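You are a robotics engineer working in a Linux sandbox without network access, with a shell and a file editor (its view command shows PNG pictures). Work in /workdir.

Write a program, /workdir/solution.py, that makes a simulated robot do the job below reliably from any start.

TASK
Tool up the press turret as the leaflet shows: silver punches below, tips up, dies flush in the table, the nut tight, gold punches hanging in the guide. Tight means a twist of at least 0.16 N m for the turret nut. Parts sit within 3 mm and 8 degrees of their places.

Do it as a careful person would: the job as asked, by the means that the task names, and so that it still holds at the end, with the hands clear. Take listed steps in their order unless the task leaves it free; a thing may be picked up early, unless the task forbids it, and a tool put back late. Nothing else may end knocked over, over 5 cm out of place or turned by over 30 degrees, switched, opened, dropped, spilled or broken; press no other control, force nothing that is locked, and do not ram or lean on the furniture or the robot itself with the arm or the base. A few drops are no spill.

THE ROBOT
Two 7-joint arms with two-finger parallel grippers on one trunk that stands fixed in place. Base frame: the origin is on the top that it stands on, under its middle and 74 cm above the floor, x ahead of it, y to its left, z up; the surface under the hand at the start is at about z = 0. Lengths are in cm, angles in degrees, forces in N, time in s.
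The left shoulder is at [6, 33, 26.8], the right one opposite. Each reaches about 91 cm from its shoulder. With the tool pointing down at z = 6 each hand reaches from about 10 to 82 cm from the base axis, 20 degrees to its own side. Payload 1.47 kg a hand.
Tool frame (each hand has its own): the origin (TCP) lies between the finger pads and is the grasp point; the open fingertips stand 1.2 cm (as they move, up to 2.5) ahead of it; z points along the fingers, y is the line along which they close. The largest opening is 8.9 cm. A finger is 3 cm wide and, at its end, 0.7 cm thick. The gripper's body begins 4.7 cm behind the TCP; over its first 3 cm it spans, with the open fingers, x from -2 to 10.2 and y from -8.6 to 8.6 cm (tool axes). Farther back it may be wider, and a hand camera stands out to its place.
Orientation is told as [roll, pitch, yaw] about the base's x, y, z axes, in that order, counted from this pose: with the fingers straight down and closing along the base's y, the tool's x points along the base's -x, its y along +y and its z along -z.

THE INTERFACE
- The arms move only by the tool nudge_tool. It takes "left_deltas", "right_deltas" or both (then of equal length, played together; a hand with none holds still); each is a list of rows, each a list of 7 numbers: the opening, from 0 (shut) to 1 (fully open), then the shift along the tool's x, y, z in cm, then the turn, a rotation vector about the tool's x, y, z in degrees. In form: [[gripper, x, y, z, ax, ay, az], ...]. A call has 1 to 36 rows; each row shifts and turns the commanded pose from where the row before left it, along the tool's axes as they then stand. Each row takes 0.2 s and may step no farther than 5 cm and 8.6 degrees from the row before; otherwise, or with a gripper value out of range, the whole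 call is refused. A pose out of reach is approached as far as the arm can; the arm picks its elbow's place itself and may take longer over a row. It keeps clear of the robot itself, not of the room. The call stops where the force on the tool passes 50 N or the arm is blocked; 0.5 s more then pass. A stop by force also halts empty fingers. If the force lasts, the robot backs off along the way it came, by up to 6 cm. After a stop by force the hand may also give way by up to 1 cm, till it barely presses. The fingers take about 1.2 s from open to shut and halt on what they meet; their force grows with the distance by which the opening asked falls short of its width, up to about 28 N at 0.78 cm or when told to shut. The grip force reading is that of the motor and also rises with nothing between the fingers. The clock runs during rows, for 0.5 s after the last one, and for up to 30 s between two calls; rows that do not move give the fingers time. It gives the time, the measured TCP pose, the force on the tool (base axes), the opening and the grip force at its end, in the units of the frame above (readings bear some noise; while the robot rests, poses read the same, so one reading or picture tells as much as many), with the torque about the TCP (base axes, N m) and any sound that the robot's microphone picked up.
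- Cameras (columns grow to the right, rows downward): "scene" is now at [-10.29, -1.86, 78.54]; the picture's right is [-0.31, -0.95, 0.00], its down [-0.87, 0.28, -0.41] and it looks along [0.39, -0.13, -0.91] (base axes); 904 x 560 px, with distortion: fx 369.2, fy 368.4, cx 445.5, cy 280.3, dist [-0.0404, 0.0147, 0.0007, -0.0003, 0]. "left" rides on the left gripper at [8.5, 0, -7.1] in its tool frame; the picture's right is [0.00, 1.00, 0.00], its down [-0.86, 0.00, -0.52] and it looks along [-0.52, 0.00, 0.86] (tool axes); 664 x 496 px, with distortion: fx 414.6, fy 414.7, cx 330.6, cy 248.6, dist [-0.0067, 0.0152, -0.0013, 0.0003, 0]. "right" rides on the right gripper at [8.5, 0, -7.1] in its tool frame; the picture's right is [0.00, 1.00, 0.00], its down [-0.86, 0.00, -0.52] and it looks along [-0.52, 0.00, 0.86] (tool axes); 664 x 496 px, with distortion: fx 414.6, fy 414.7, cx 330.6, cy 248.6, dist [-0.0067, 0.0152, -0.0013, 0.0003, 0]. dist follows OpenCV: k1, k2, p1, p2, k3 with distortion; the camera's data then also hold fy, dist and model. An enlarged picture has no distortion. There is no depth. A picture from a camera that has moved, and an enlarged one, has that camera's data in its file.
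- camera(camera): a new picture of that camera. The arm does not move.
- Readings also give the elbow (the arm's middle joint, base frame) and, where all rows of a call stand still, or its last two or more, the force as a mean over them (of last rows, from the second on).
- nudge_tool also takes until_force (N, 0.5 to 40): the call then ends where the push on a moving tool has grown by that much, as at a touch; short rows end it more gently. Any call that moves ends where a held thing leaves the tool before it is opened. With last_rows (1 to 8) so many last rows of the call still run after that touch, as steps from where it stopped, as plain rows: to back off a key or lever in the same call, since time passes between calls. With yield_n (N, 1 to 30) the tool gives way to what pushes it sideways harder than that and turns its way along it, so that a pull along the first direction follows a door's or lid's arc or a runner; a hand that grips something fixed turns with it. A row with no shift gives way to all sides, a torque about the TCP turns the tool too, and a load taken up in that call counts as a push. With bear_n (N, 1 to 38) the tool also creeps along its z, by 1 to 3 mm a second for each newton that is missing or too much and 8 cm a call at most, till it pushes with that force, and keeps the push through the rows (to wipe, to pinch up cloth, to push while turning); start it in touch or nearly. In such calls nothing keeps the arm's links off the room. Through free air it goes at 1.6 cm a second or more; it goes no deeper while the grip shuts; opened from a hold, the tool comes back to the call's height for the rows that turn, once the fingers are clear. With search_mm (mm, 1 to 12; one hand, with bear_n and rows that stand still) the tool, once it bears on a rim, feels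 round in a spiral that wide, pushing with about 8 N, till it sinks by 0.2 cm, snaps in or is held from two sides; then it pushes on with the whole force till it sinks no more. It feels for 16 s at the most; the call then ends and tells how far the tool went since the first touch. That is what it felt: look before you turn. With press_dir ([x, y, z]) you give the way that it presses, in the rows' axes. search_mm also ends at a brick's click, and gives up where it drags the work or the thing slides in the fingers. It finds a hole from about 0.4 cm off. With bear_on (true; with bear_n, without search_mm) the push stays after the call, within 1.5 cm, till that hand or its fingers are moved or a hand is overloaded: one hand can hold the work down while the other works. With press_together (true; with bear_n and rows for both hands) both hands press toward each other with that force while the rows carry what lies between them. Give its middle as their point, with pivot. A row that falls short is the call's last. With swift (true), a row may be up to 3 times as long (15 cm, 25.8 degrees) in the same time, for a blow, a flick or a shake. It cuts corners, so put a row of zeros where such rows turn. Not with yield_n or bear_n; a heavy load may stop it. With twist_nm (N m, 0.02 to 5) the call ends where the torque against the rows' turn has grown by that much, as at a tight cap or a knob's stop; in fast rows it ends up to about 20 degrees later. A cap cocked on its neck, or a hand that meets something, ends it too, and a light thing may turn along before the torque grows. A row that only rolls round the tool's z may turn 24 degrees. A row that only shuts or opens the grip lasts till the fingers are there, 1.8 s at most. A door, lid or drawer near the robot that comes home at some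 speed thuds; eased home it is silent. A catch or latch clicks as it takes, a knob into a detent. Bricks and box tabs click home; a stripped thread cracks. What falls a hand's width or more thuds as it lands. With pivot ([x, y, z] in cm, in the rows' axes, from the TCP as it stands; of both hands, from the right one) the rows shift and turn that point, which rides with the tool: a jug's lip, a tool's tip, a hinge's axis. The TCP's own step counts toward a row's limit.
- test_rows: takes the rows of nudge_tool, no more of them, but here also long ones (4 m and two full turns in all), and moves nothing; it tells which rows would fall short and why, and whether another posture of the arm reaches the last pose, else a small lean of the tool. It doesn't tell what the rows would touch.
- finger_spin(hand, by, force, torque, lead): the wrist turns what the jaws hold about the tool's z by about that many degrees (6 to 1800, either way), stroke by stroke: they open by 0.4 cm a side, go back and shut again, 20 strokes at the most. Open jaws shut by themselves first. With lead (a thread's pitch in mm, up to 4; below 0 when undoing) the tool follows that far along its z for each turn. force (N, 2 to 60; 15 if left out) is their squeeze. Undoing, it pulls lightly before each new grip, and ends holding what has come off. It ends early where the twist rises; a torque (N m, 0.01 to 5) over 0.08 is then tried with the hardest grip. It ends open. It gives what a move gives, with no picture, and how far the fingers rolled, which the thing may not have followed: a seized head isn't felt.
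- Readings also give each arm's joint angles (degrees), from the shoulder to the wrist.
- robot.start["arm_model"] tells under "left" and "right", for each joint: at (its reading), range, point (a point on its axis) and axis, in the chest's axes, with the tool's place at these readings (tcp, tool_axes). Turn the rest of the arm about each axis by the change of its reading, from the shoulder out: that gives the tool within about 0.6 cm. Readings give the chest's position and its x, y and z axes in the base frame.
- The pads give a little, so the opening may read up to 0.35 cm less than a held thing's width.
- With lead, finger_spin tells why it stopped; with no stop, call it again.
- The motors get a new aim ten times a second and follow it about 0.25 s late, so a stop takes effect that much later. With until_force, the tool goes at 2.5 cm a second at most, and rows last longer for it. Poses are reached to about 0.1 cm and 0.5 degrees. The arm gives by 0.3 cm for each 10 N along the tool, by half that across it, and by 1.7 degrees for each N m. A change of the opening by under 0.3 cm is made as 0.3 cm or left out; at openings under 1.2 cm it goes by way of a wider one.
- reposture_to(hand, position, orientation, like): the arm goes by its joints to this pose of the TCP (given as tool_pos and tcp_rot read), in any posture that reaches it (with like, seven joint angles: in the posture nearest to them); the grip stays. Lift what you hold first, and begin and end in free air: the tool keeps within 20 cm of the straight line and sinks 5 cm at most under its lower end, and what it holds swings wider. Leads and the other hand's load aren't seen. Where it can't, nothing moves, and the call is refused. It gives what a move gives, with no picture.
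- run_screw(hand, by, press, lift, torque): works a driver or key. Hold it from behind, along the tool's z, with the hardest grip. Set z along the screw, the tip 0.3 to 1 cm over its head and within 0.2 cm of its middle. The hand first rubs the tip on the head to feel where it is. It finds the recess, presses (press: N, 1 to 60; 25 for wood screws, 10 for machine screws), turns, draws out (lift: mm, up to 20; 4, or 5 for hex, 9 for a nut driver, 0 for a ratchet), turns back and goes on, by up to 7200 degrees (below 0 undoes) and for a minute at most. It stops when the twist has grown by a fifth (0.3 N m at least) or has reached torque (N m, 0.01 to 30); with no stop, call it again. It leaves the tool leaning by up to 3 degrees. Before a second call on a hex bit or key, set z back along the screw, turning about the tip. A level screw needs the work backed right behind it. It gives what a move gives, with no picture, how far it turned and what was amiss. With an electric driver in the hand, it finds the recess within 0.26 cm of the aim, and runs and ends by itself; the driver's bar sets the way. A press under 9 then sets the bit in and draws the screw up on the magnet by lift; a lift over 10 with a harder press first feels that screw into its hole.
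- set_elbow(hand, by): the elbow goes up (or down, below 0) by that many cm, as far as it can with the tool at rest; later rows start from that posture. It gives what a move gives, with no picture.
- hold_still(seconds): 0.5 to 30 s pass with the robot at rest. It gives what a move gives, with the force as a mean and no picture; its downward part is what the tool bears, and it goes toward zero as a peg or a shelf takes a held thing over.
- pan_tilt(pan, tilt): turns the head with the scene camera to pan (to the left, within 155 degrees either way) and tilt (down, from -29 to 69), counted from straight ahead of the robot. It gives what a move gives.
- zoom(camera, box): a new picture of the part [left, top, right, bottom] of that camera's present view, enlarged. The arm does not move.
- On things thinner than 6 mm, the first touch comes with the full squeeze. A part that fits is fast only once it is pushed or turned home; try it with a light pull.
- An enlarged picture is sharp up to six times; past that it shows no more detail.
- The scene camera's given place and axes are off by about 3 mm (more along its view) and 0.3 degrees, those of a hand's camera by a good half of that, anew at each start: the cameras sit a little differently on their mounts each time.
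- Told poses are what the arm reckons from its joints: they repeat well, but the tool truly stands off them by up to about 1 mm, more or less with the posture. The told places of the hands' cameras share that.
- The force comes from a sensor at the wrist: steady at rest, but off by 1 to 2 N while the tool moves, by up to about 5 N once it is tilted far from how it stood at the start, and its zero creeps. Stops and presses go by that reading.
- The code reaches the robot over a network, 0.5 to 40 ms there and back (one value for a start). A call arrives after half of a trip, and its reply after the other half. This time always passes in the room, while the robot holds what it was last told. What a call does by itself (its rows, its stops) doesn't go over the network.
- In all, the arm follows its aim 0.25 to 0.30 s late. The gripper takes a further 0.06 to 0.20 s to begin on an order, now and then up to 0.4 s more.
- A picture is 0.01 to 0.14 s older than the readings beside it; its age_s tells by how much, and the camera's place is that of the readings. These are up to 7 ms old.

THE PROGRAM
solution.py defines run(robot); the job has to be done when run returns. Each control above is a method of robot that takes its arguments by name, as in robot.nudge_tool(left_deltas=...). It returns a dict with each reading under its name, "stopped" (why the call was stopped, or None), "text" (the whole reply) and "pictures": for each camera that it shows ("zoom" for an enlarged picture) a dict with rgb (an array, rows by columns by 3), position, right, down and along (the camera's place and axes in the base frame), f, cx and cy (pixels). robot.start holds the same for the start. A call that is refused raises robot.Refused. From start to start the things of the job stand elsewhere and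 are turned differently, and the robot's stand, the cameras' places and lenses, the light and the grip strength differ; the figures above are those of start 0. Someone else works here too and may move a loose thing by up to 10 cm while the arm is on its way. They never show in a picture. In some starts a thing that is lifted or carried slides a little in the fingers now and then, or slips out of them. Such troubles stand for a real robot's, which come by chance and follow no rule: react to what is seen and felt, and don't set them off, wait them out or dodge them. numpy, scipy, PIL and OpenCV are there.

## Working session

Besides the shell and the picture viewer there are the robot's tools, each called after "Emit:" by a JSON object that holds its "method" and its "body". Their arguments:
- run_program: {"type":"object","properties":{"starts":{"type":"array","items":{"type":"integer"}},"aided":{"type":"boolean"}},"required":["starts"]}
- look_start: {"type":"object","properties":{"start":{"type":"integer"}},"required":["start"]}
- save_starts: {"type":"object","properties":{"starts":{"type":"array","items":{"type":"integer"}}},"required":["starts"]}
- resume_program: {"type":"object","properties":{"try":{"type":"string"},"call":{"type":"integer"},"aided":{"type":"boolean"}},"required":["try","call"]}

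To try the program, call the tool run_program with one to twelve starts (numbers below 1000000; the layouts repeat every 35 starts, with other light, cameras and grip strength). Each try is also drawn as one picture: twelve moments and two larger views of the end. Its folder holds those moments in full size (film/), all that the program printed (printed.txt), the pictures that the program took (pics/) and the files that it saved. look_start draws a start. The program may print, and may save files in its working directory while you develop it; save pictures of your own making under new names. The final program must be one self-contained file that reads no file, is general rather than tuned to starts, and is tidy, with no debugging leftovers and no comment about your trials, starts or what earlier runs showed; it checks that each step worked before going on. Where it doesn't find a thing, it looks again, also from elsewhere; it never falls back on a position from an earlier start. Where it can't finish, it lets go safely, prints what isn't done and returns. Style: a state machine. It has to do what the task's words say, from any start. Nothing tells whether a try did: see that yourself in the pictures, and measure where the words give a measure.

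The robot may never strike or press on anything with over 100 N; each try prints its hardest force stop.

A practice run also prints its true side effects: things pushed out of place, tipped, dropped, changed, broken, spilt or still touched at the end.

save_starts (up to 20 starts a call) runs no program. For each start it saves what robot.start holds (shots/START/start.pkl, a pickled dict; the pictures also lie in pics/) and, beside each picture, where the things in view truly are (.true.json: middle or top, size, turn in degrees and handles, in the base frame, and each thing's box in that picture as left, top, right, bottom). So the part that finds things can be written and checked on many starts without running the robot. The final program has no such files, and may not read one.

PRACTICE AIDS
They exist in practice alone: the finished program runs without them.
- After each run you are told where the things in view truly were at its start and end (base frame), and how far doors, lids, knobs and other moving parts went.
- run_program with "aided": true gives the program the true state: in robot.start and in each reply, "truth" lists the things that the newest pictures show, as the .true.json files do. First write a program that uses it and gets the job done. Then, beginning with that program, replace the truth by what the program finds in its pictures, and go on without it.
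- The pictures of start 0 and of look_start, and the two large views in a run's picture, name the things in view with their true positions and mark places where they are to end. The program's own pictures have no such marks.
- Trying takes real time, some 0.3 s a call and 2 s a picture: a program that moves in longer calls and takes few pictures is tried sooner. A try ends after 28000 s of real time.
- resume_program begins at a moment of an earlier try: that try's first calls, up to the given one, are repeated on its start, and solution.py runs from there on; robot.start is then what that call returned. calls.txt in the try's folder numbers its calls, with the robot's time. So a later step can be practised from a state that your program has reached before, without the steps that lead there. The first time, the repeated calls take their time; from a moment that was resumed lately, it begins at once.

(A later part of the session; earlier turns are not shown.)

```bash
cd /workdir; ls; wc -l src/*.py; cat devrun.py; cat solution.py
```

```text
__pycache__
bak
build.sh
collect.py
det.py
dev.py
devh.py
devrun.py
devv.py
lib.py
lst.py
mont.py
pics
record.py
rect.py
runs
shots
solution.py
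src
start0
t1.py
t10.py
t11.py
t12.py
t13.py
t14.py
t15.py
t16.py
t17.py
t18.py
t19.py
t2.py
t20.py
t21.py
t22.py
t23.py
t24.py
t25.py
t26.py
t27.py
t3.py
t4.py
t5.py
t6.py
t7.py
t8.py
t9.py
tmp
   17 src/p0_head.py
   78 src/p1_geom.py
  161 src/p2_shapes.py
  245 src/p3_vision.py
  100 src/p4_arm.py
   88 src/p5_room.py
  160 src/p6_hand.py
  122 src/p7_rig.py
  254 src/p8_find.py
  226 src/p9_plan.py
  339 src/pa_job.py
 1790 total
"""dev driver: logs, pickles the job after each state (state_CALLS.pkl), can resume"""
import sys; sys.path.insert(0,'/workdir')
from devh import *
import lib, glob, os, traceback
from lib import *
def save(job,state,robot):
    pickle.dump((job,state.__name__ if state else None,robot.n),open(f'state_{robot.n:04d}.pkl','wb'))
def attach(job,robot):
    job.robot=job.rig.robot=robot
    for h in job.rig.hands: h.robot=robot; h.__dict__.setdefault('barred',[])
    job.rig.own_parts=Obstacles(job.room.robot_parts)
def drive(robot,resume=None,until=None,hook=None,verbose=()):
    out=sys.stdout; quiet(); robot=Counted(robot); t0=time.time(); hooks()
    if resume:
        job,name,robot.n=pickle.load(open(resume,'rb')); attach(job,robot); state=getattr(job,name) if name else None
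        for h in job.rig.hands: h.note(robot.start) if f'{h.side}_tool_pos' in robot.start else None
    else:
        job=Job(robot); state=job.prepare
    if hook: state=hook(job,state)
    try:
        while state:
            robot.verbose=state.__name__ in verbose
            print(f'== [{robot.n}] t={robot.clock:.0f} real={time.time()-t0:.0f} {state.__name__}',job.held.shape.name if job.held else '',job.hand.side if job.hand else '')
            name=state.__name__; sb=job.setbacks
            state=job.step(state)
            if name=='search': print('\n'.join(f'     {t.shape.name} {t.middle} lean {lean(t.pose):.0f}' for t in job.room.loose))
            if name=='choose' and job.plans:
                p=job.plans[0][0]; print('     plan',p.thing.shape.name,p.thing.middle,p.hand.side,'yaw %.0f lean %.0f'%(attitude(p.tool)[0],np.linalg.norm(attitude(p.tool)[1])),p.opening,job.plans[0][1])
            save(job,state,robot)
            if until and until(job,state): break
    except Exception:
        traceback.print_exc(file=sys.stdout); print('CRASH',traceback.format_exc()[-300:],file=out)
    print(f'left: {dict((s.name,c) for s,c in job.to_fit().items())} setbacks {job.setbacks} real {time.time()-t0:.0f}',file=out)
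def hooks():
    f0=lib.fit
    def f(shape,pose,views,*a,**k):
        r=f0(shape,pose,views,*a,**k)
        if sys._getframe(1).f_code.co_name not in ('sightings','register'):
            print(f'      fit {sys._getframe(1).f_code.co_name} {shape.name}: {r.pose[:3,3]} lean {lean(r.pose):.1f} yaw {heading(r.pose[:3,0]):.1f} score {r.score:.2f}/{r.core:.2f} moved {r.pose[:3,3]-pose[:3,3]} {turn_of(r.pose@inverse(pose))}')
        return r
    lib.fit=f
    def wrapm(name):
        m0=getattr(Hand,name)
        def m(h,*a,**k):
            r=m0(h,*a,**k); e=h.pose[:3,3]-a[0][:3,3] if name!='grip' else ''
            print(f'      {name} [{h.robot.n}] at {h.pose[:3,3]} err {e} F {h.force} T {h.torque} w {h.width} {h.stopped or ""}'); return r
        setattr(Hand,name,m)
    for n in ('feel','settle','grip'): wrapm(n)
    e0=lib.examine
    def ex(rig,point,shapes):
        r=e0(rig,point,shapes); print('      examine',point,'->',r and (r.shape.name,r.middle,round(lean(r.pose)))); return r
    lib.examine=ex
import sys; sys.path.insert(0,'/workdir')
from devrun import *
def hook(job,state):
    rig=job.rig; h=rig.hands[1]; hub=job.room.hub.pose[:3,3]
    h.grip(0)
    def touch(name,corner,yaw,tilt):
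        t=tool_pose(np.zeros(3),yaw,tilt); t=placed(t,corner-place(t,(1.5 if tilt<0 else 0,0,2.45)))
        rig.travel(h,raised(t,1.5)); h.settle(raised(t,0.7),np.zeros(3))
        h.feel(raised(t,-0.6),3,pace=0.04); h.play(h.still(3))
        print('TOUCH',name,place(h.pose,(1.5 if tilt<0 else 0,0,2.45)),h.force)
        h.move(raised(h.pose,3))
    touch('mat',np.array([hub[0]+6.5,hub[1]-7.5,0.8]),126,-25) if 0 else None
    touch('face',hub+4.7*towards(-54)+3.9*Z,126,-25)
    touch('stud',hub+18.6*Z,126,0)
    touch('mat',np.array([20.0,-2.0,0.8]),126,0)
    touch('mat',np.array([20.0,-2.0,0.8]),126,-25)
    return None
def run(robot): drive(robot,resume='/workdir/runs/017_start1/state_0111.pkl',hook=hook,until=lambda j,s:True)
```

```bash
cd /workdir; cat src/p0_head.py src/p1_geom.py src/p2_shapes.py
```

```text
"""Tool up the press turret as its leaflet shows.

Lengths are in cm and angles in degrees; a pose is a 4 x 4 matrix.  A part's frame has its origin in the middle of
the face that it stands on in the finished turret, and its z axis up.
"""
import collections
import contextlib
import copy
import functools
import itertools
import math
from dataclasses import dataclass, field

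import cv2
import numpy as np
from scipy.spatial.transform import Rotation

# ---------------------------------------------------------------------------------------------------------------------
# Poses
# ---------------------------------------------------------------------------------------------------------------------

X, Y, Z = np.eye(3)


def unit(v):
    return v / max(np.linalg.norm(v), 1e-12)


def shift(x, y=None, z=None):
    pose = np.eye(4)
    pose[:3, 3] = x if y is None else (x, y, z)
    return pose


def raised(pose, by):
    return shift(0, 0, by) @ pose


def turn(axis, degrees=1.0):
    """The turn about the origin by the rotation vector axis * degrees."""
    pose = np.eye(4)
    pose[:3, :3] = cv2.Rodrigues(np.radians(degrees) * np.asarray(axis, float))[0]
    return pose


def turn_of(pose):
    return Rotation.from_matrix(pose[:3, :3]).as_rotvec(degrees=True)


def inverse(pose):
    return np.linalg.inv(pose)


def place(pose, points):
    return np.asarray(points) @ pose[:3, :3].T + pose[:3, 3]


def placed(pose, origin):
    """The pose with the same axes and another origin."""
    return shift(np.asarray(origin) - pose[:3, 3]) @ pose


def heading(direction):
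    return math.degrees(math.atan2(direction[1], direction[0]))


def towards(degrees):
    return np.array([math.cos(math.radians(degrees)), math.sin(math.radians(degrees)), 0.0])


def wrap(degrees, period=360.0):
    return (degrees + period / 2) % period - period / 2


def angle_between(a, b):
    return math.degrees(math.atan2(np.linalg.norm(np.cross(a, b)), np.dot(a, b)))


def lean(pose):
    return angle_between(pose[:3, 2], Z)


def aligned(pose, axis):
    """The pose turned about its origin, by the shortest way, till its z lies along the axis."""
    swing = turn(unit(np.cross(pose[:3, 2], axis)), angle_between(pose[:3, 2], axis))
    return placed(swing @ pose, pose[:3, 3])


def flat_distance(a, b):
    return float(np.hypot(a[0] - b[0], a[1] - b[1]))


DOWN = turn(Y, 180)                                     # the tool's axes with the fingers straight down


# ---------------------------------------------------------------------------------------------------------------------
# The parts and the fixtures, as solids whose edges can be drawn into a picture
# ---------------------------------------------------------------------------------------------------------------------

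STATIONS = [3.73 * towards(72 * k) for k in range(5)]


def circle(x, y, radius, z, spacing):
    a = np.linspace(0, 2 * np.pi, max(10, int(2 * np.pi * radius / spacing)), endpoint=False)
    return (np.c_[x + radius * np.cos(a), y + radius * np.sin(a), np.full(len(a), z)],
            np.c_[-np.sin(a), np.cos(a), np.zeros(len(a))])


def line(start, end, spacing):
    step = np.subtract(end, start)
    count = max(1, round(np.linalg.norm(step) / spacing))
    return start + np.outer((np.arange(count) + 0.5) / count, step), np.tile(unit(step), (count, 1))


def polygon(corners):
    corners = np.array(corners, float)
    return list(zip(corners, np.roll(corners, -1, axis=0)))


def pentagon(apothem, z):
    return polygon([apothem / math.cos(math.pi / 5) * towards(36 + 72 * k) + z * Z for k in range(5)])


def centred(*rims):
    return [(0, 0, radius, z) for radius, z in rims]


def at_stations(*rims):
    return [(x, y, radius, z) for x, y, _ in STATIONS for radius, z in rims]


@dataclass(eq=False)
class Shape:
    """A turned solid with the outline [(radius, height)], sharp rims [(x, y, radius, height)] and straight edges."""
    name: str
    outline: list
    rims: list = field(default_factory=list)
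    lines: list = field(default_factory=list)
    spacing: float = 0.12                               # between the points that stand for its edges
    round: bool = True                                  # it looks the same however it is turned about its axis

    def __post_init__(self):
        self.radii, self.heights = np.array(self.outline, float).T
        self.heights = self.heights + 1e-5 * np.arange(len(self.heights))
        self.length, self.radius = self.heights[-1], self.radii.max()
        self.drawings = {}

    def skin(self):
        """Points all over the solid."""
        corners = np.array([(0, self.heights[0]), *self.outline, (0, self.length)])
        spacing = 0.45 if self.radius < 5.7 else 1.5
        profile = [corners[1:-1]] + [line(a, b, spacing)[0] for a, b in zip(corners, corners[1:])]
        return np.vstack([circle(0, 0, radius, z, max(spacing, radius / 6))[0] for radius, z in np.vstack(profile)])

    def gap(self, points):
        """How far the points, given in the solid's frame, are outside it."""
        radius, z = np.hypot(points[..., :1], points[..., 1:2]), points[..., 2:]
        outward = np.maximum(radius - np.maximum(self.radii[:-1], self.radii[1:]), 0)
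        return np.hypot(outward, np.maximum(np.maximum(self.heights[:-1] - z, z - self.heights[1:]), 0)).min(axis=-1)

    def lowest(self, pose):
        """The height of the solid's lowest point."""
        along = pose[2, 2]
        return pose[2, 3] + np.min(self.heights * along - self.radii * math.sqrt(max(0.0, 1 - along * along)))

    def drawing(self, spacing):
        if spacing not in self.drawings:
            curves = [circle(*rim, spacing) for rim in self.rims] + [line(*ends, spacing) for ends in self.lines]
            self.drawings[spacing] = [np.vstack(part) for part in zip(*curves)]
        return self.drawings[spacing]

    def edges(self, eye, spacing):
        """Points and tangents of the edges that are seen from the eye, all in the solid's frame."""
        curves = [self.drawing(spacing)]
        distance, bearing = math.hypot(eye[0], eye[1]), math.atan2(eye[1], eye[0])
        for (r0, z0), (r1, z1) in zip(self.outline, self.outline[1:]):
            if z1 - z0 < 0.25 or not self.round and max(r0, r1) < 1.5:
                continue
            cosine = (r0 + (r1 - r0) / (z1 - z0) * (eye[2] - z0)) / max(distance, 1e-6)
            if abs(cosine) < 0.9:
                for a in (bearing - math.acos(cosine), bearing + math.acos(cosine)):
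                    out = np.array([math.cos(a), math.sin(a), 0.0])
                    curves.append(line(r0 * out + z0 * Z, r1 * out + z1 * Z, spacing * 0.5))
        points, tangents = (np.vstack(part) for part in zip(*curves))
        sight = eye - points
        sight /= np.linalg.norm(sight, axis=1, keepdims=True)
        ray = points[:, None] + sight[:, None] * np.geomspace(0.2, 1.3 * self.length + self.radius, 20)[:, None]
        wall = np.interp(ray[..., 2], self.heights, self.radii, left=0, right=0)
        inside = (np.hypot(ray[..., 0], ray[..., 1]) < wall - 0.02) & (np.abs(ray[..., 2] - points[:, None, 2]) > 0.16)
        seen = ~inside.any(axis=1) & (np.abs(np.sum(sight * tangents, axis=1)) < 0.93)
        return points[seen], tangents[seen]


class Sheet(Shape):
    """A flat thing, known by its border."""

    def __init__(self, name, corners, rims=(), filled=False):
        reach = np.linalg.norm(corners, axis=1).max()
        super().__init__(name, [(reach, 0), (reach, np.max(corners, axis=0)[2])], list(rims), polygon(corners), 0.5, False)
        if filled:
            sides = line(corners[0], corners[3], 1.0)[0], line(corners[1], corners[2], 1.0)[0]
            self.skin = np.vstack([line(a, b, 1.0)[0] for a, b in zip(*sides)])
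        else:
            self.skin = np.vstack([line(a, b, 0.4)[0] for a, b in self.lines])

    def edges(self, eye, spacing):
        return self.drawing(spacing)


@functools.lru_cache(maxsize=None)
def upper_part(shape, height):
    """What is to be seen of a turned solid that is sunk into a hole up to this height."""
    outline = [(np.interp(height, shape.heights, shape.radii), height)] + [(r, z) for r, z in shape.outline if z > height]
    return Shape(shape.name, outline, [rim for rim in shape.rims if rim[3] >= height])


def upended(shape, name):
    top = shape.outline[-1][1]
    return Shape(name, [(r, top - z) for r, z in reversed(shape.outline)],
                 [(x, y, r, top - z) for x, y, r, z in shape.rims])


LOWER = Shape("lower punch",
              [(0.85, 0), (0.95, 0.1), (0.95, 0.9), (0.85, 1.0), (0.55, 1.0), (0.55, 1.3), (0.7, 1.45), (0.7, 4.75),
               (0.4, 5.25), (0.4, 6.72), (0.32, 6.8)],
              centred((0.85, 0), (0.95, 0.1), (0.95, 0.9), (0.85, 1.0), (0.7, 1.45), (0.33, 6.8)))
UPPER = upended(LOWER, "upper punch")
DIE = Shape("die", [(1.12, 0), (1.2, 0.08), (1.2, 1.72), (1.12, 1.8)],
            centred((0.43, 0.12), (1.12, 0), (1.2, 0.08), (1.2, 1.72), (1.12, 1.8), (0.56, 1.8), (0.43, 1.68)))
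NUT = Shape("nut", [(1.1, 0), (1.1, 0.4), (1.48, 0.4), (1.6, 0.52), (1.6, 1.68), (1.48, 1.8)],
            centred((0.62, 0), (1.1, 0), (1.1, 0.4), (1.59, 0.52), (1.59, 1.68), (1.48, 1.8), (0.62, 1.8)), spacing=0.15)
HUB = Shape("hub", [(5.6, 0), (5.6, 1.2), (5.2, 1.2), (5.2, 4.0), (1.7, 4.0), (1.7, 5.8), (1.2, 5.8), (1.2, 15.6),
                    (0.6, 16.4), (0.6, 18.6)],
            centred((5.6, 1.2), (5.2, 4.0), (1.7, 5.8)) + at_stations((1.09, 4.0), (0.99, 3.9)), spacing=0.25, round=False)
TABLE = Shape("die table", [(5.2, 0), (5.2, 2.87), (5.11, 3.0), (1.65, 3.0), (1.65, 7.06), (1.56, 7.2)],
              centred((5.2, 2.87), (5.11, 3.0), (1.65, 7.06), (1.56, 7.2)) + at_stations((1.33, 3.0), (1.24, 2.87)),
              pentagon(1.04, 7.2), spacing=0.25, round=False)
GUIDE = Shape("punch guide", [(5.2, 0), (5.2, 1.87), (5.11, 2.0), (1.65, 2.0), (1.65, 3.46), (1.56, 3.6)],
              centred((5.2, 1.87), (5.11, 2.0), (1.65, 3.46), (1.56, 3.6)) + at_stations((0.82, 2.0), (0.73, 1.87)),
              pentagon(1.04, 3.6), spacing=0.25, round=False)
DISC_TOPS = {HUB: 4.0, TABLE: 3.0, GUIDE: 2.0}

MAT_HALF, MAT_TOP = np.array([13.0, 34.0]), 0.8
RING = Shape("ring", [(1.27, 0), (1.27, 0.8)], centred((1.27, 0.78), (1.0, 0.8)))
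TUBE = Shape("tube", [(1.05, 0), (1.05, 3.6)], centred((1.05, 3.6), (0.78, 3.6)))
HOLDERS = [(shape, shift(-1.2, side * (10.5 + 5 * k), 0)) for shape, side in ((RING, 1), (TUBE, -1)) for k in range(5)]
MAT = Sheet("mat", [(*(MAT_HALF * signs), 0) for signs in ((1, 1), (-1, 1), (-1, -1), (1, -1))],
            [(*at[:2, 3], radius, z) for shape, at in HOLDERS for _, _, radius, z in shape.rims])
LEAFLET = Sheet("leaflet", [(0, 21, 0.3), (0, -21, 0.3), (15.1, -21, 26.4), (15.1, 21, 26.4)], filled=True)
PEDESTAL = Shape("pedestal", [(6.4, 0), (6.4, 18), (10, 20), (10, 33)])
MAST = Shape("mast", [(5.8, 0), (5.8, 70)])
HEAP = Shape("heap of cloth", [(0, 0), (0, 13)])
HEAP.skin = line((0, 0, 0), (0, 0, 13), 1.3)[0]
```

```bash
cd /workdir; cat src/pa_job.py
```

```text
# ---------------------------------------------------------------------------------------------------------------------
# The job, as a state machine: each state is a method that returns the next one
# ---------------------------------------------------------------------------------------------------------------------

MOST_SETBACKS = 20
HOVER = 1.6                                             # a part is lined up this far over its receiver
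SEATED = 0.3                                            # a part counts as seated up to this far over its seat
THREAD_PITCH, THREAD_LENGTH = 1.75, 1.3                 # mm, cm
TIGHT = 0.26                                            # N m, with a reserve over the 0.16 that are asked for


class Job:
    def __init__(self, robot):
        self.robot, self.rig = robot, Rig(robot)
        self.room, self.planner = self.rig.room, Planner(self.rig)
        self.plans = []                                 # (picking, tilts to set the part down with, or None to seat it)
        self.picking = self.tilts = None
        self.held = None                                # the part in the hand, with its pose in the tool's frame
        self.seat = self.goal = None                    # its seat in the receiver's frame, and as the hand's camera sees it
        self.calibrated, self.confirmed = [], None
        self.nut_tight = False
        self.surveys = self.setbacks = self.tries = 0

    @property
    def hand(self):
        return self.rig.working

    @property
    def kind(self):
        return KINDS[self.picking.thing.shape]

    def to_fit(self):
        """How many parts of each shape are not in the turret yet, in the leaflet's order."""
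        return collections.Counter({kind.shape: len(kind.spots) for kind in LEAFLET_ORDER}) - collections.Counter(
            thing.shape for thing in self.room.fitted)

    def step(self, state):
        try:
            return state()
        except (Setback, self.robot.Refused) as setback:
            print(f"{state.__name__}: {setback}")
            self.setbacks += 1
            if state == self.give_up:
                return self.report
            return self.recover if self.setbacks <= MOST_SETBACKS else self.give_up

    # ----- getting to know the room

    def prepare(self):
        self.rig.unfold()
        find_fixtures(self.rig, (0, -15, 15)[self.setbacks % 3])
        return self.calibrate

    def calibrate(self):
        for hand in self.rig.hands[::-1]:
            if hand not in self.calibrated:
                calibrate(self.rig, hand, not self.calibrated)
                self.calibrated.append(hand)
        return self.search

    def search(self):
        """Finds all loose parts anew; where some stay unseen, it looks on the turret and from other places."""
        self.room.loose = []
        for _ in range(2):
            self.surveys += 1
            missing = spot_parts(self.rig, survey(self.rig, self.surveys - 1), self.to_fit())
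            if self.picking and self.kind.shape in missing:
                self.search_turret()
            if len(self.room.loose) >= sum(self.to_fit().values()):
                break
        return self.choose

    def search_turret(self):
        """A part that has left the fingers may have fallen into a seat or onto the turret."""
        kind, room = self.kind, self.room
        point = placed(room.hub.pose, (*room.hub.pose[:2, 3], room.floor(room.hub.middle)))[:3, 3]
        views = self.rig.look_round(point + 2 * Z, 8.0, slope=24)
        for spot in self.planner.free_spots(kind):
            thing, height = over_seat(kind, self.planner.receiver(kind).pose @ shift(spot + kind.seat * Z), views)
            if thing:
                (room.fitted if height < SEATED and kind.shape is not NUT else room.loose).append(thing)
                return
        room.loose += filter(None, [part_near(room, views, point, 6.0, [kind.shape])])

    # ----- taking a part

    def choose(self):
        shape = next(iter(self.to_fit()), None)
        if shape is None:
            return self.inspect
        things = [thing for thing in self.room.loose if thing.shape is shape]
        if not things:
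            raise Setback(f"no {shape.name} is to be seen")
        self.plans = [(picking, None) for _, picking in self.planner.direct(things)[:8]]
        if not self.plans:
            self.plans = list(itertools.islice(itertools.chain.from_iterable(map(self.planner.detours, things)), 3))
        if not self.plans:
            raise Setback(f"there is no room to take a {shape.name}")
        return self.approach

    def approach(self):
        for self.picking, self.tilts in self.plans:
            hand = self.picking.hand
            self.rig.use(hand)
            hand.opening = self.picking.opening
            with contextlib.suppress(NoWay):
                self.rig.travel(hand, self.picking.hover(), onward=[self.picking.tool])
                return self.sight
        self.setbacks += 0.25
        return self.choose if self.setbacks <= MOST_SETBACKS else self.give_up

    def sight(self):
        """Makes sure that the part is still there, and corrects the aim."""
        thing, room = self.picking.thing, self.room
        views = [self.hand.look(surroundings(thing.shape, thing.pose, 1.2))]
        prior, slack = thing.pose, (0.05, 0.05, 0.05, 1, 1, 2)
        height = room.height_over_floor(thing.shape, aligned(prior, Z))
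        if lean(prior) < 3 and abs(height) < 0.25:
            prior, slack = raised(aligned(prior, Z), -height), (0.1, 0.1, 0.01, 0.1, 0.1, 2)
        seen = fit(thing.shape, snap(thing.shape, [prior], views, grid(0.6, 0.6, 0.06), 0.06), views, slack)
        if seen.score > 0.33:
            self.picking.tool, thing.pose = seen.pose @ inverse(thing.pose) @ self.picking.tool, seen.pose
        elif thing is not self.confirmed:
            self.hand.rise()
            room.loose.remove(thing)
            self.confirmed = examine(self.rig, thing.middle, [thing.shape])
            if self.confirmed is None:
                raise Setback(f"the {thing.shape.name} is no longer where it was")
            room.loose.append(self.confirmed)
            return self.choose
        return self.take

    def take(self):
        picking, hand, kind = self.picking, self.hand, self.kind
        hand.move(shift(-0.6 * way_in(picking.tool)) @ picking.hover(), pace=1.0, rest=0)
        if hand.feel(picking.tool, 6, pace=0.5):
            raise Setback(f"the fingers met something on their way to the {kind.shape.name}")
        hand.settle(picking.tool, 0.1)
        hand.grip(0)
        if not hand.holds(kind.width):
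            hand.grip(picking.opening)
            raise Setback(f"the fingers missed the {kind.shape.name}")
        self.room.loose.remove(picking.thing)
        self.held = Thing(kind.shape, between_fingers(inverse(hand.pose) @ picking.tool @ inverse(picking.grip)))
        self.tries = 0
        hand.move(raised(hand.pose, 1.5), pace=0.6, rest=0)
        return self.carry if self.tilts is None else self.set_aside

    # ----- seating it

    def carry(self):
        kind, hand, grip = self.kind, self.hand, inverse(self.held.pose)
        for spot in self.planner.free_spots(kind):
            for _, _, tool, self.seat in self.planner.seatings(kind, spot, grip, hand)[:3]:
                with contextlib.suppress(NoWay):
                    self.rig.travel(hand, raised(tool, kind.entry - kind.drop(grip) + HOVER), self.held, onward=[tool])
                    return self.line_up
        return self.set_aside

    def look_at_held(self, points=()):
        """Corrects the held part's pose, as it may have slid; gives the views and how far it has."""
        held, hand = self.held, self.hand
        if not hand.holds(self.kind.width):
            raise Setback(f"the {held.shape.name} has left its place between the fingers")
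        views = [hand.look(np.vstack([surroundings(held.shape, hand.pose @ held.pose, 1.2), *points]))]
        before, seen = held.pose, in_fingers(held, hand, views)
        if seen.score < 0.25:
            raise Setback(f"the {held.shape.name} is not to be made out in the fingers")
        held.pose = inverse(hand.pose) @ seen.pose
        return views, np.linalg.norm(place(held.pose, held.shape.skin) - place(before, held.shape.skin), axis=1).max()

    def line_up(self):
        """Sees the part and its receiver in one picture, so that the arm's errors do not count."""
        kind, receiver = self.kind, self.planner.receiver(self.kind)
        mouth = place(receiver.pose @ self.seat, kind.entry * Z)
        views, slide = self.look_at_held([mouth + 2.5 * np.vstack([np.eye(3), -np.eye(3)])])
        self.tries += 1
        if self.tries > 5:
            raise Setback(f"the {kind.shape.name} does not go in")
        if slide > 0.45:
            return self.carry
        self.goal = receiver.pose @ self.seat
        if kind.spots is STATIONS:
            seen = fit(receiver.shape, receiver.pose, views, (0.08, 0.08, 0.02, 0.05, 0.05, 0.5), reaches=WIDE)
            if seen.score < 0.15:
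                raise Setback(f"the {receiver.shape.name} is not to be made out")
            self.goal = seen.pose @ self.seat
        return self.insert

    def over_goal(self, height):
        """The tool's pose with the held part this high over its seat."""
        return raised(self.goal, height) @ inverse(self.held.pose)

    def height(self):
        return (self.hand.pose @ self.held.pose)[2, 3] - self.goal[2, 3]

    def insert(self):
        """Comes down in stages, each of which makes up for what the joints' friction has left of the one before."""
        kind, hand = self.kind, self.hand
        drop = kind.drop(inverse(self.held.pose))
        far_enough = THREAD_LENGTH + 0.3 if kind.shape is NUT else max(drop + 0.25, 0.7)
        for height in (1.0, 0.6, 0.3):
            hand.move(self.over_goal(kind.entry + height), pace=0.5)
        if kind.entry < 3 or not hand.feel(self.over_goal(drop + 0.8), 14, pace=0.4):
            hand.feel(self.over_goal(drop or -0.1), 6 if kind.shape is NUT else 12, pace=0.15)
        if self.height() > far_enough and hand.holds(kind.width) and self.tries > 1:
            hand.play(hand.still(4), bear_n=12, search_mm=3, press_dir=(-hand.pose[2, :3]).tolist())
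        if not hand.holds(kind.width):
            raise Setback(f"the {kind.shape.name} has slipped from the fingers")
        if self.height() > far_enough:
            hand.move(raised(hand.pose, kind.entry + HOVER - self.height()), pace=0.8)
            return self.line_up
        return self.tighten if kind.shape is NUT else self.release

    def tighten(self):
        hand, start = self.hand, self.hand.pose[2, 3]
        for _ in range(8):
            hand.note(self.robot.finger_spin(hand=hand.side, by=900, lead=THREAD_PITCH, torque=TIGHT))
            if hand.stopped or start - hand.pose[2, 3] > THREAD_LENGTH + 0.1:
                break
        self.nut_tight = "twist" in (hand.stopped or "")
        return self.release

    def let_go(self):
        hand = self.hand
        hand.grip(self.kind.width + RELEASE_GAP)
        self.held = None
        hand.move(shift(2.5 * way_in(hand.pose)) @ hand.pose, raised(hand.pose, 6), pace=1.2)

    def release(self):
        self.room.fitted.append(Thing(self.kind.shape, self.planner.receiver(self.kind).pose @ self.seat))
        self.tries = 0
        self.let_go()
        return self.check

    def check(self):
        """Sees whether the part has gone home."""
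        kind, fitted = self.kind, self.room.fitted[-1]
        thing, height = over_seat(kind, self.goal, [self.hand.look(surroundings(kind.shape, self.goal, 1.2))])
        if thing is None or height > SEATED:
            self.hand.rise()
            thing, height = over_seat(kind, fitted.pose, self.rig.look_round(fitted.middle, kind.shape.radius + 3, slope=24))
        if thing and height <= SEATED and (self.nut_tight or kind.shape is not NUT):
            fitted.pose = fitted.pose @ turn(Z, turn_of(inverse(fitted.pose) @ thing.pose)[2])
            return self.choose
        if thing and kind.shape is DIE and self.tries < 2:
            return self.press
        self.room.fitted.pop()
        raise Setback(f"the {kind.shape.name} is not home")

    def press(self):
        """Pushes a die that has stuck on its way down flush, with the shut fingers."""
        hand, kind = self.picking.hand, self.kind
        tool = self.goal @ self.picking.grip
        tool = raised(tool, kind.drop(self.picking.grip) - 0.15)
        self.tries += 1
        self.rig.use(hand)
        hand.opening = 0
        self.rig.travel(hand, raised(tool, 3))
        hand.feel(tool, 25, pace=0.15)
        hand.opening = kind.width + RELEASE_GAP
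        hand.move(raised(tool, 6), pace=1.2, rest=3)
        return self.check

    # ----- putting it down, to take it better

    def set_aside(self):
        kind, hand, planner = self.kind, self.hand, self.planner
        grip = inverse(self.held.pose)
        choices = [self.tilts] if self.tilts else [kind.standing_tilts(), [kind.lying_tilt()]]
        ways = itertools.chain(*(itertools.islice(find(kind, grip, hand, tilts), 5)
                                 for find in (planner.stagings, planner.settings) for tilts in choices))
        for tool, pose in ways:
            with contextlib.suppress(NoWay):
                self.rig.travel(hand, raised(tool, 2.0), self.held, onward=[tool])
                hand.feel(raised(tool, -0.6), 4, pace=0.12)
                self.let_go()
                hand.rise()
                found = examine(self.rig, Thing(kind.shape, pose).middle, [kind.shape])
                if found is None:
                    raise Setback(f"the {kind.shape.name} did not stay where it was put")
                self.room.loose.append(found)
                return self.choose
        raise Setback(f"there is no place to put the {kind.shape.name} down")

    # ----- troubles, and the end

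    def recover(self):
        """Gets the hand free and empty, and then looks at everything anew."""
        hand = self.hand
        if len(self.calibrated) < 2:
            self.rig.working = None
            return self.prepare
        if hand and self.held and hand.width > 0.5:
            hand.feel(raised(hand.pose, max(0.5, self.room.floor(hand.pose[:3, 3]) + 12 - hand.pose[2, 3])), 20, pace=0.5)
            self.tilts = None
            return self.set_aside
        self.held = None
        if hand:
            hand.opening = max(hand.width, hand.opening)
            hand.rise()
        for other in self.rig.hands:
            other.barred.clear()
        return self.search

    def inspect(self):
        """With the hands clear of it, the turret has to show the parts on its top in their seats."""
        self.hand.rise()
        views = self.rig.look_round(self.planner.receiver(KINDS[UPPER]).middle, 7.0, slope=24)
        for fitted in [thing for thing in self.room.fitted if thing.shape is UPPER]:
            thing, height = over_seat(KINDS[UPPER], fitted.pose, views)
            if thing is None or height > SEATED:
                self.room.fitted.remove(fitted)
                raise Setback("an upper punch is not home")
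        self.rig.use(None)
        return self.report

    def give_up(self):
        if self.held and self.hand.width > 0.5:
            with contextlib.suppress(NoWay):
                spot = self.planner.free_places()[0]
                self.rig.travel(self.hand, placed(self.hand.pose, spot + 12 * Z), self.held)
            self.hand.feel(raised(self.hand.pose, -self.hand.pose[2, 3]), 5)
            self.let_go()
        if self.hand:
            self.hand.rise()
        self.rig.use(None)
        return self.report

    def report(self):
        left = ", ".join(f"{count} x {shape.name}" for shape, count in self.to_fit().items())
        print(f"Not done: {left} not fitted." if left else "The turret is tooled up.")


def run(robot):
    job = Job(robot)
    state = job.prepare
    while state:
        state = job.step(state)
```

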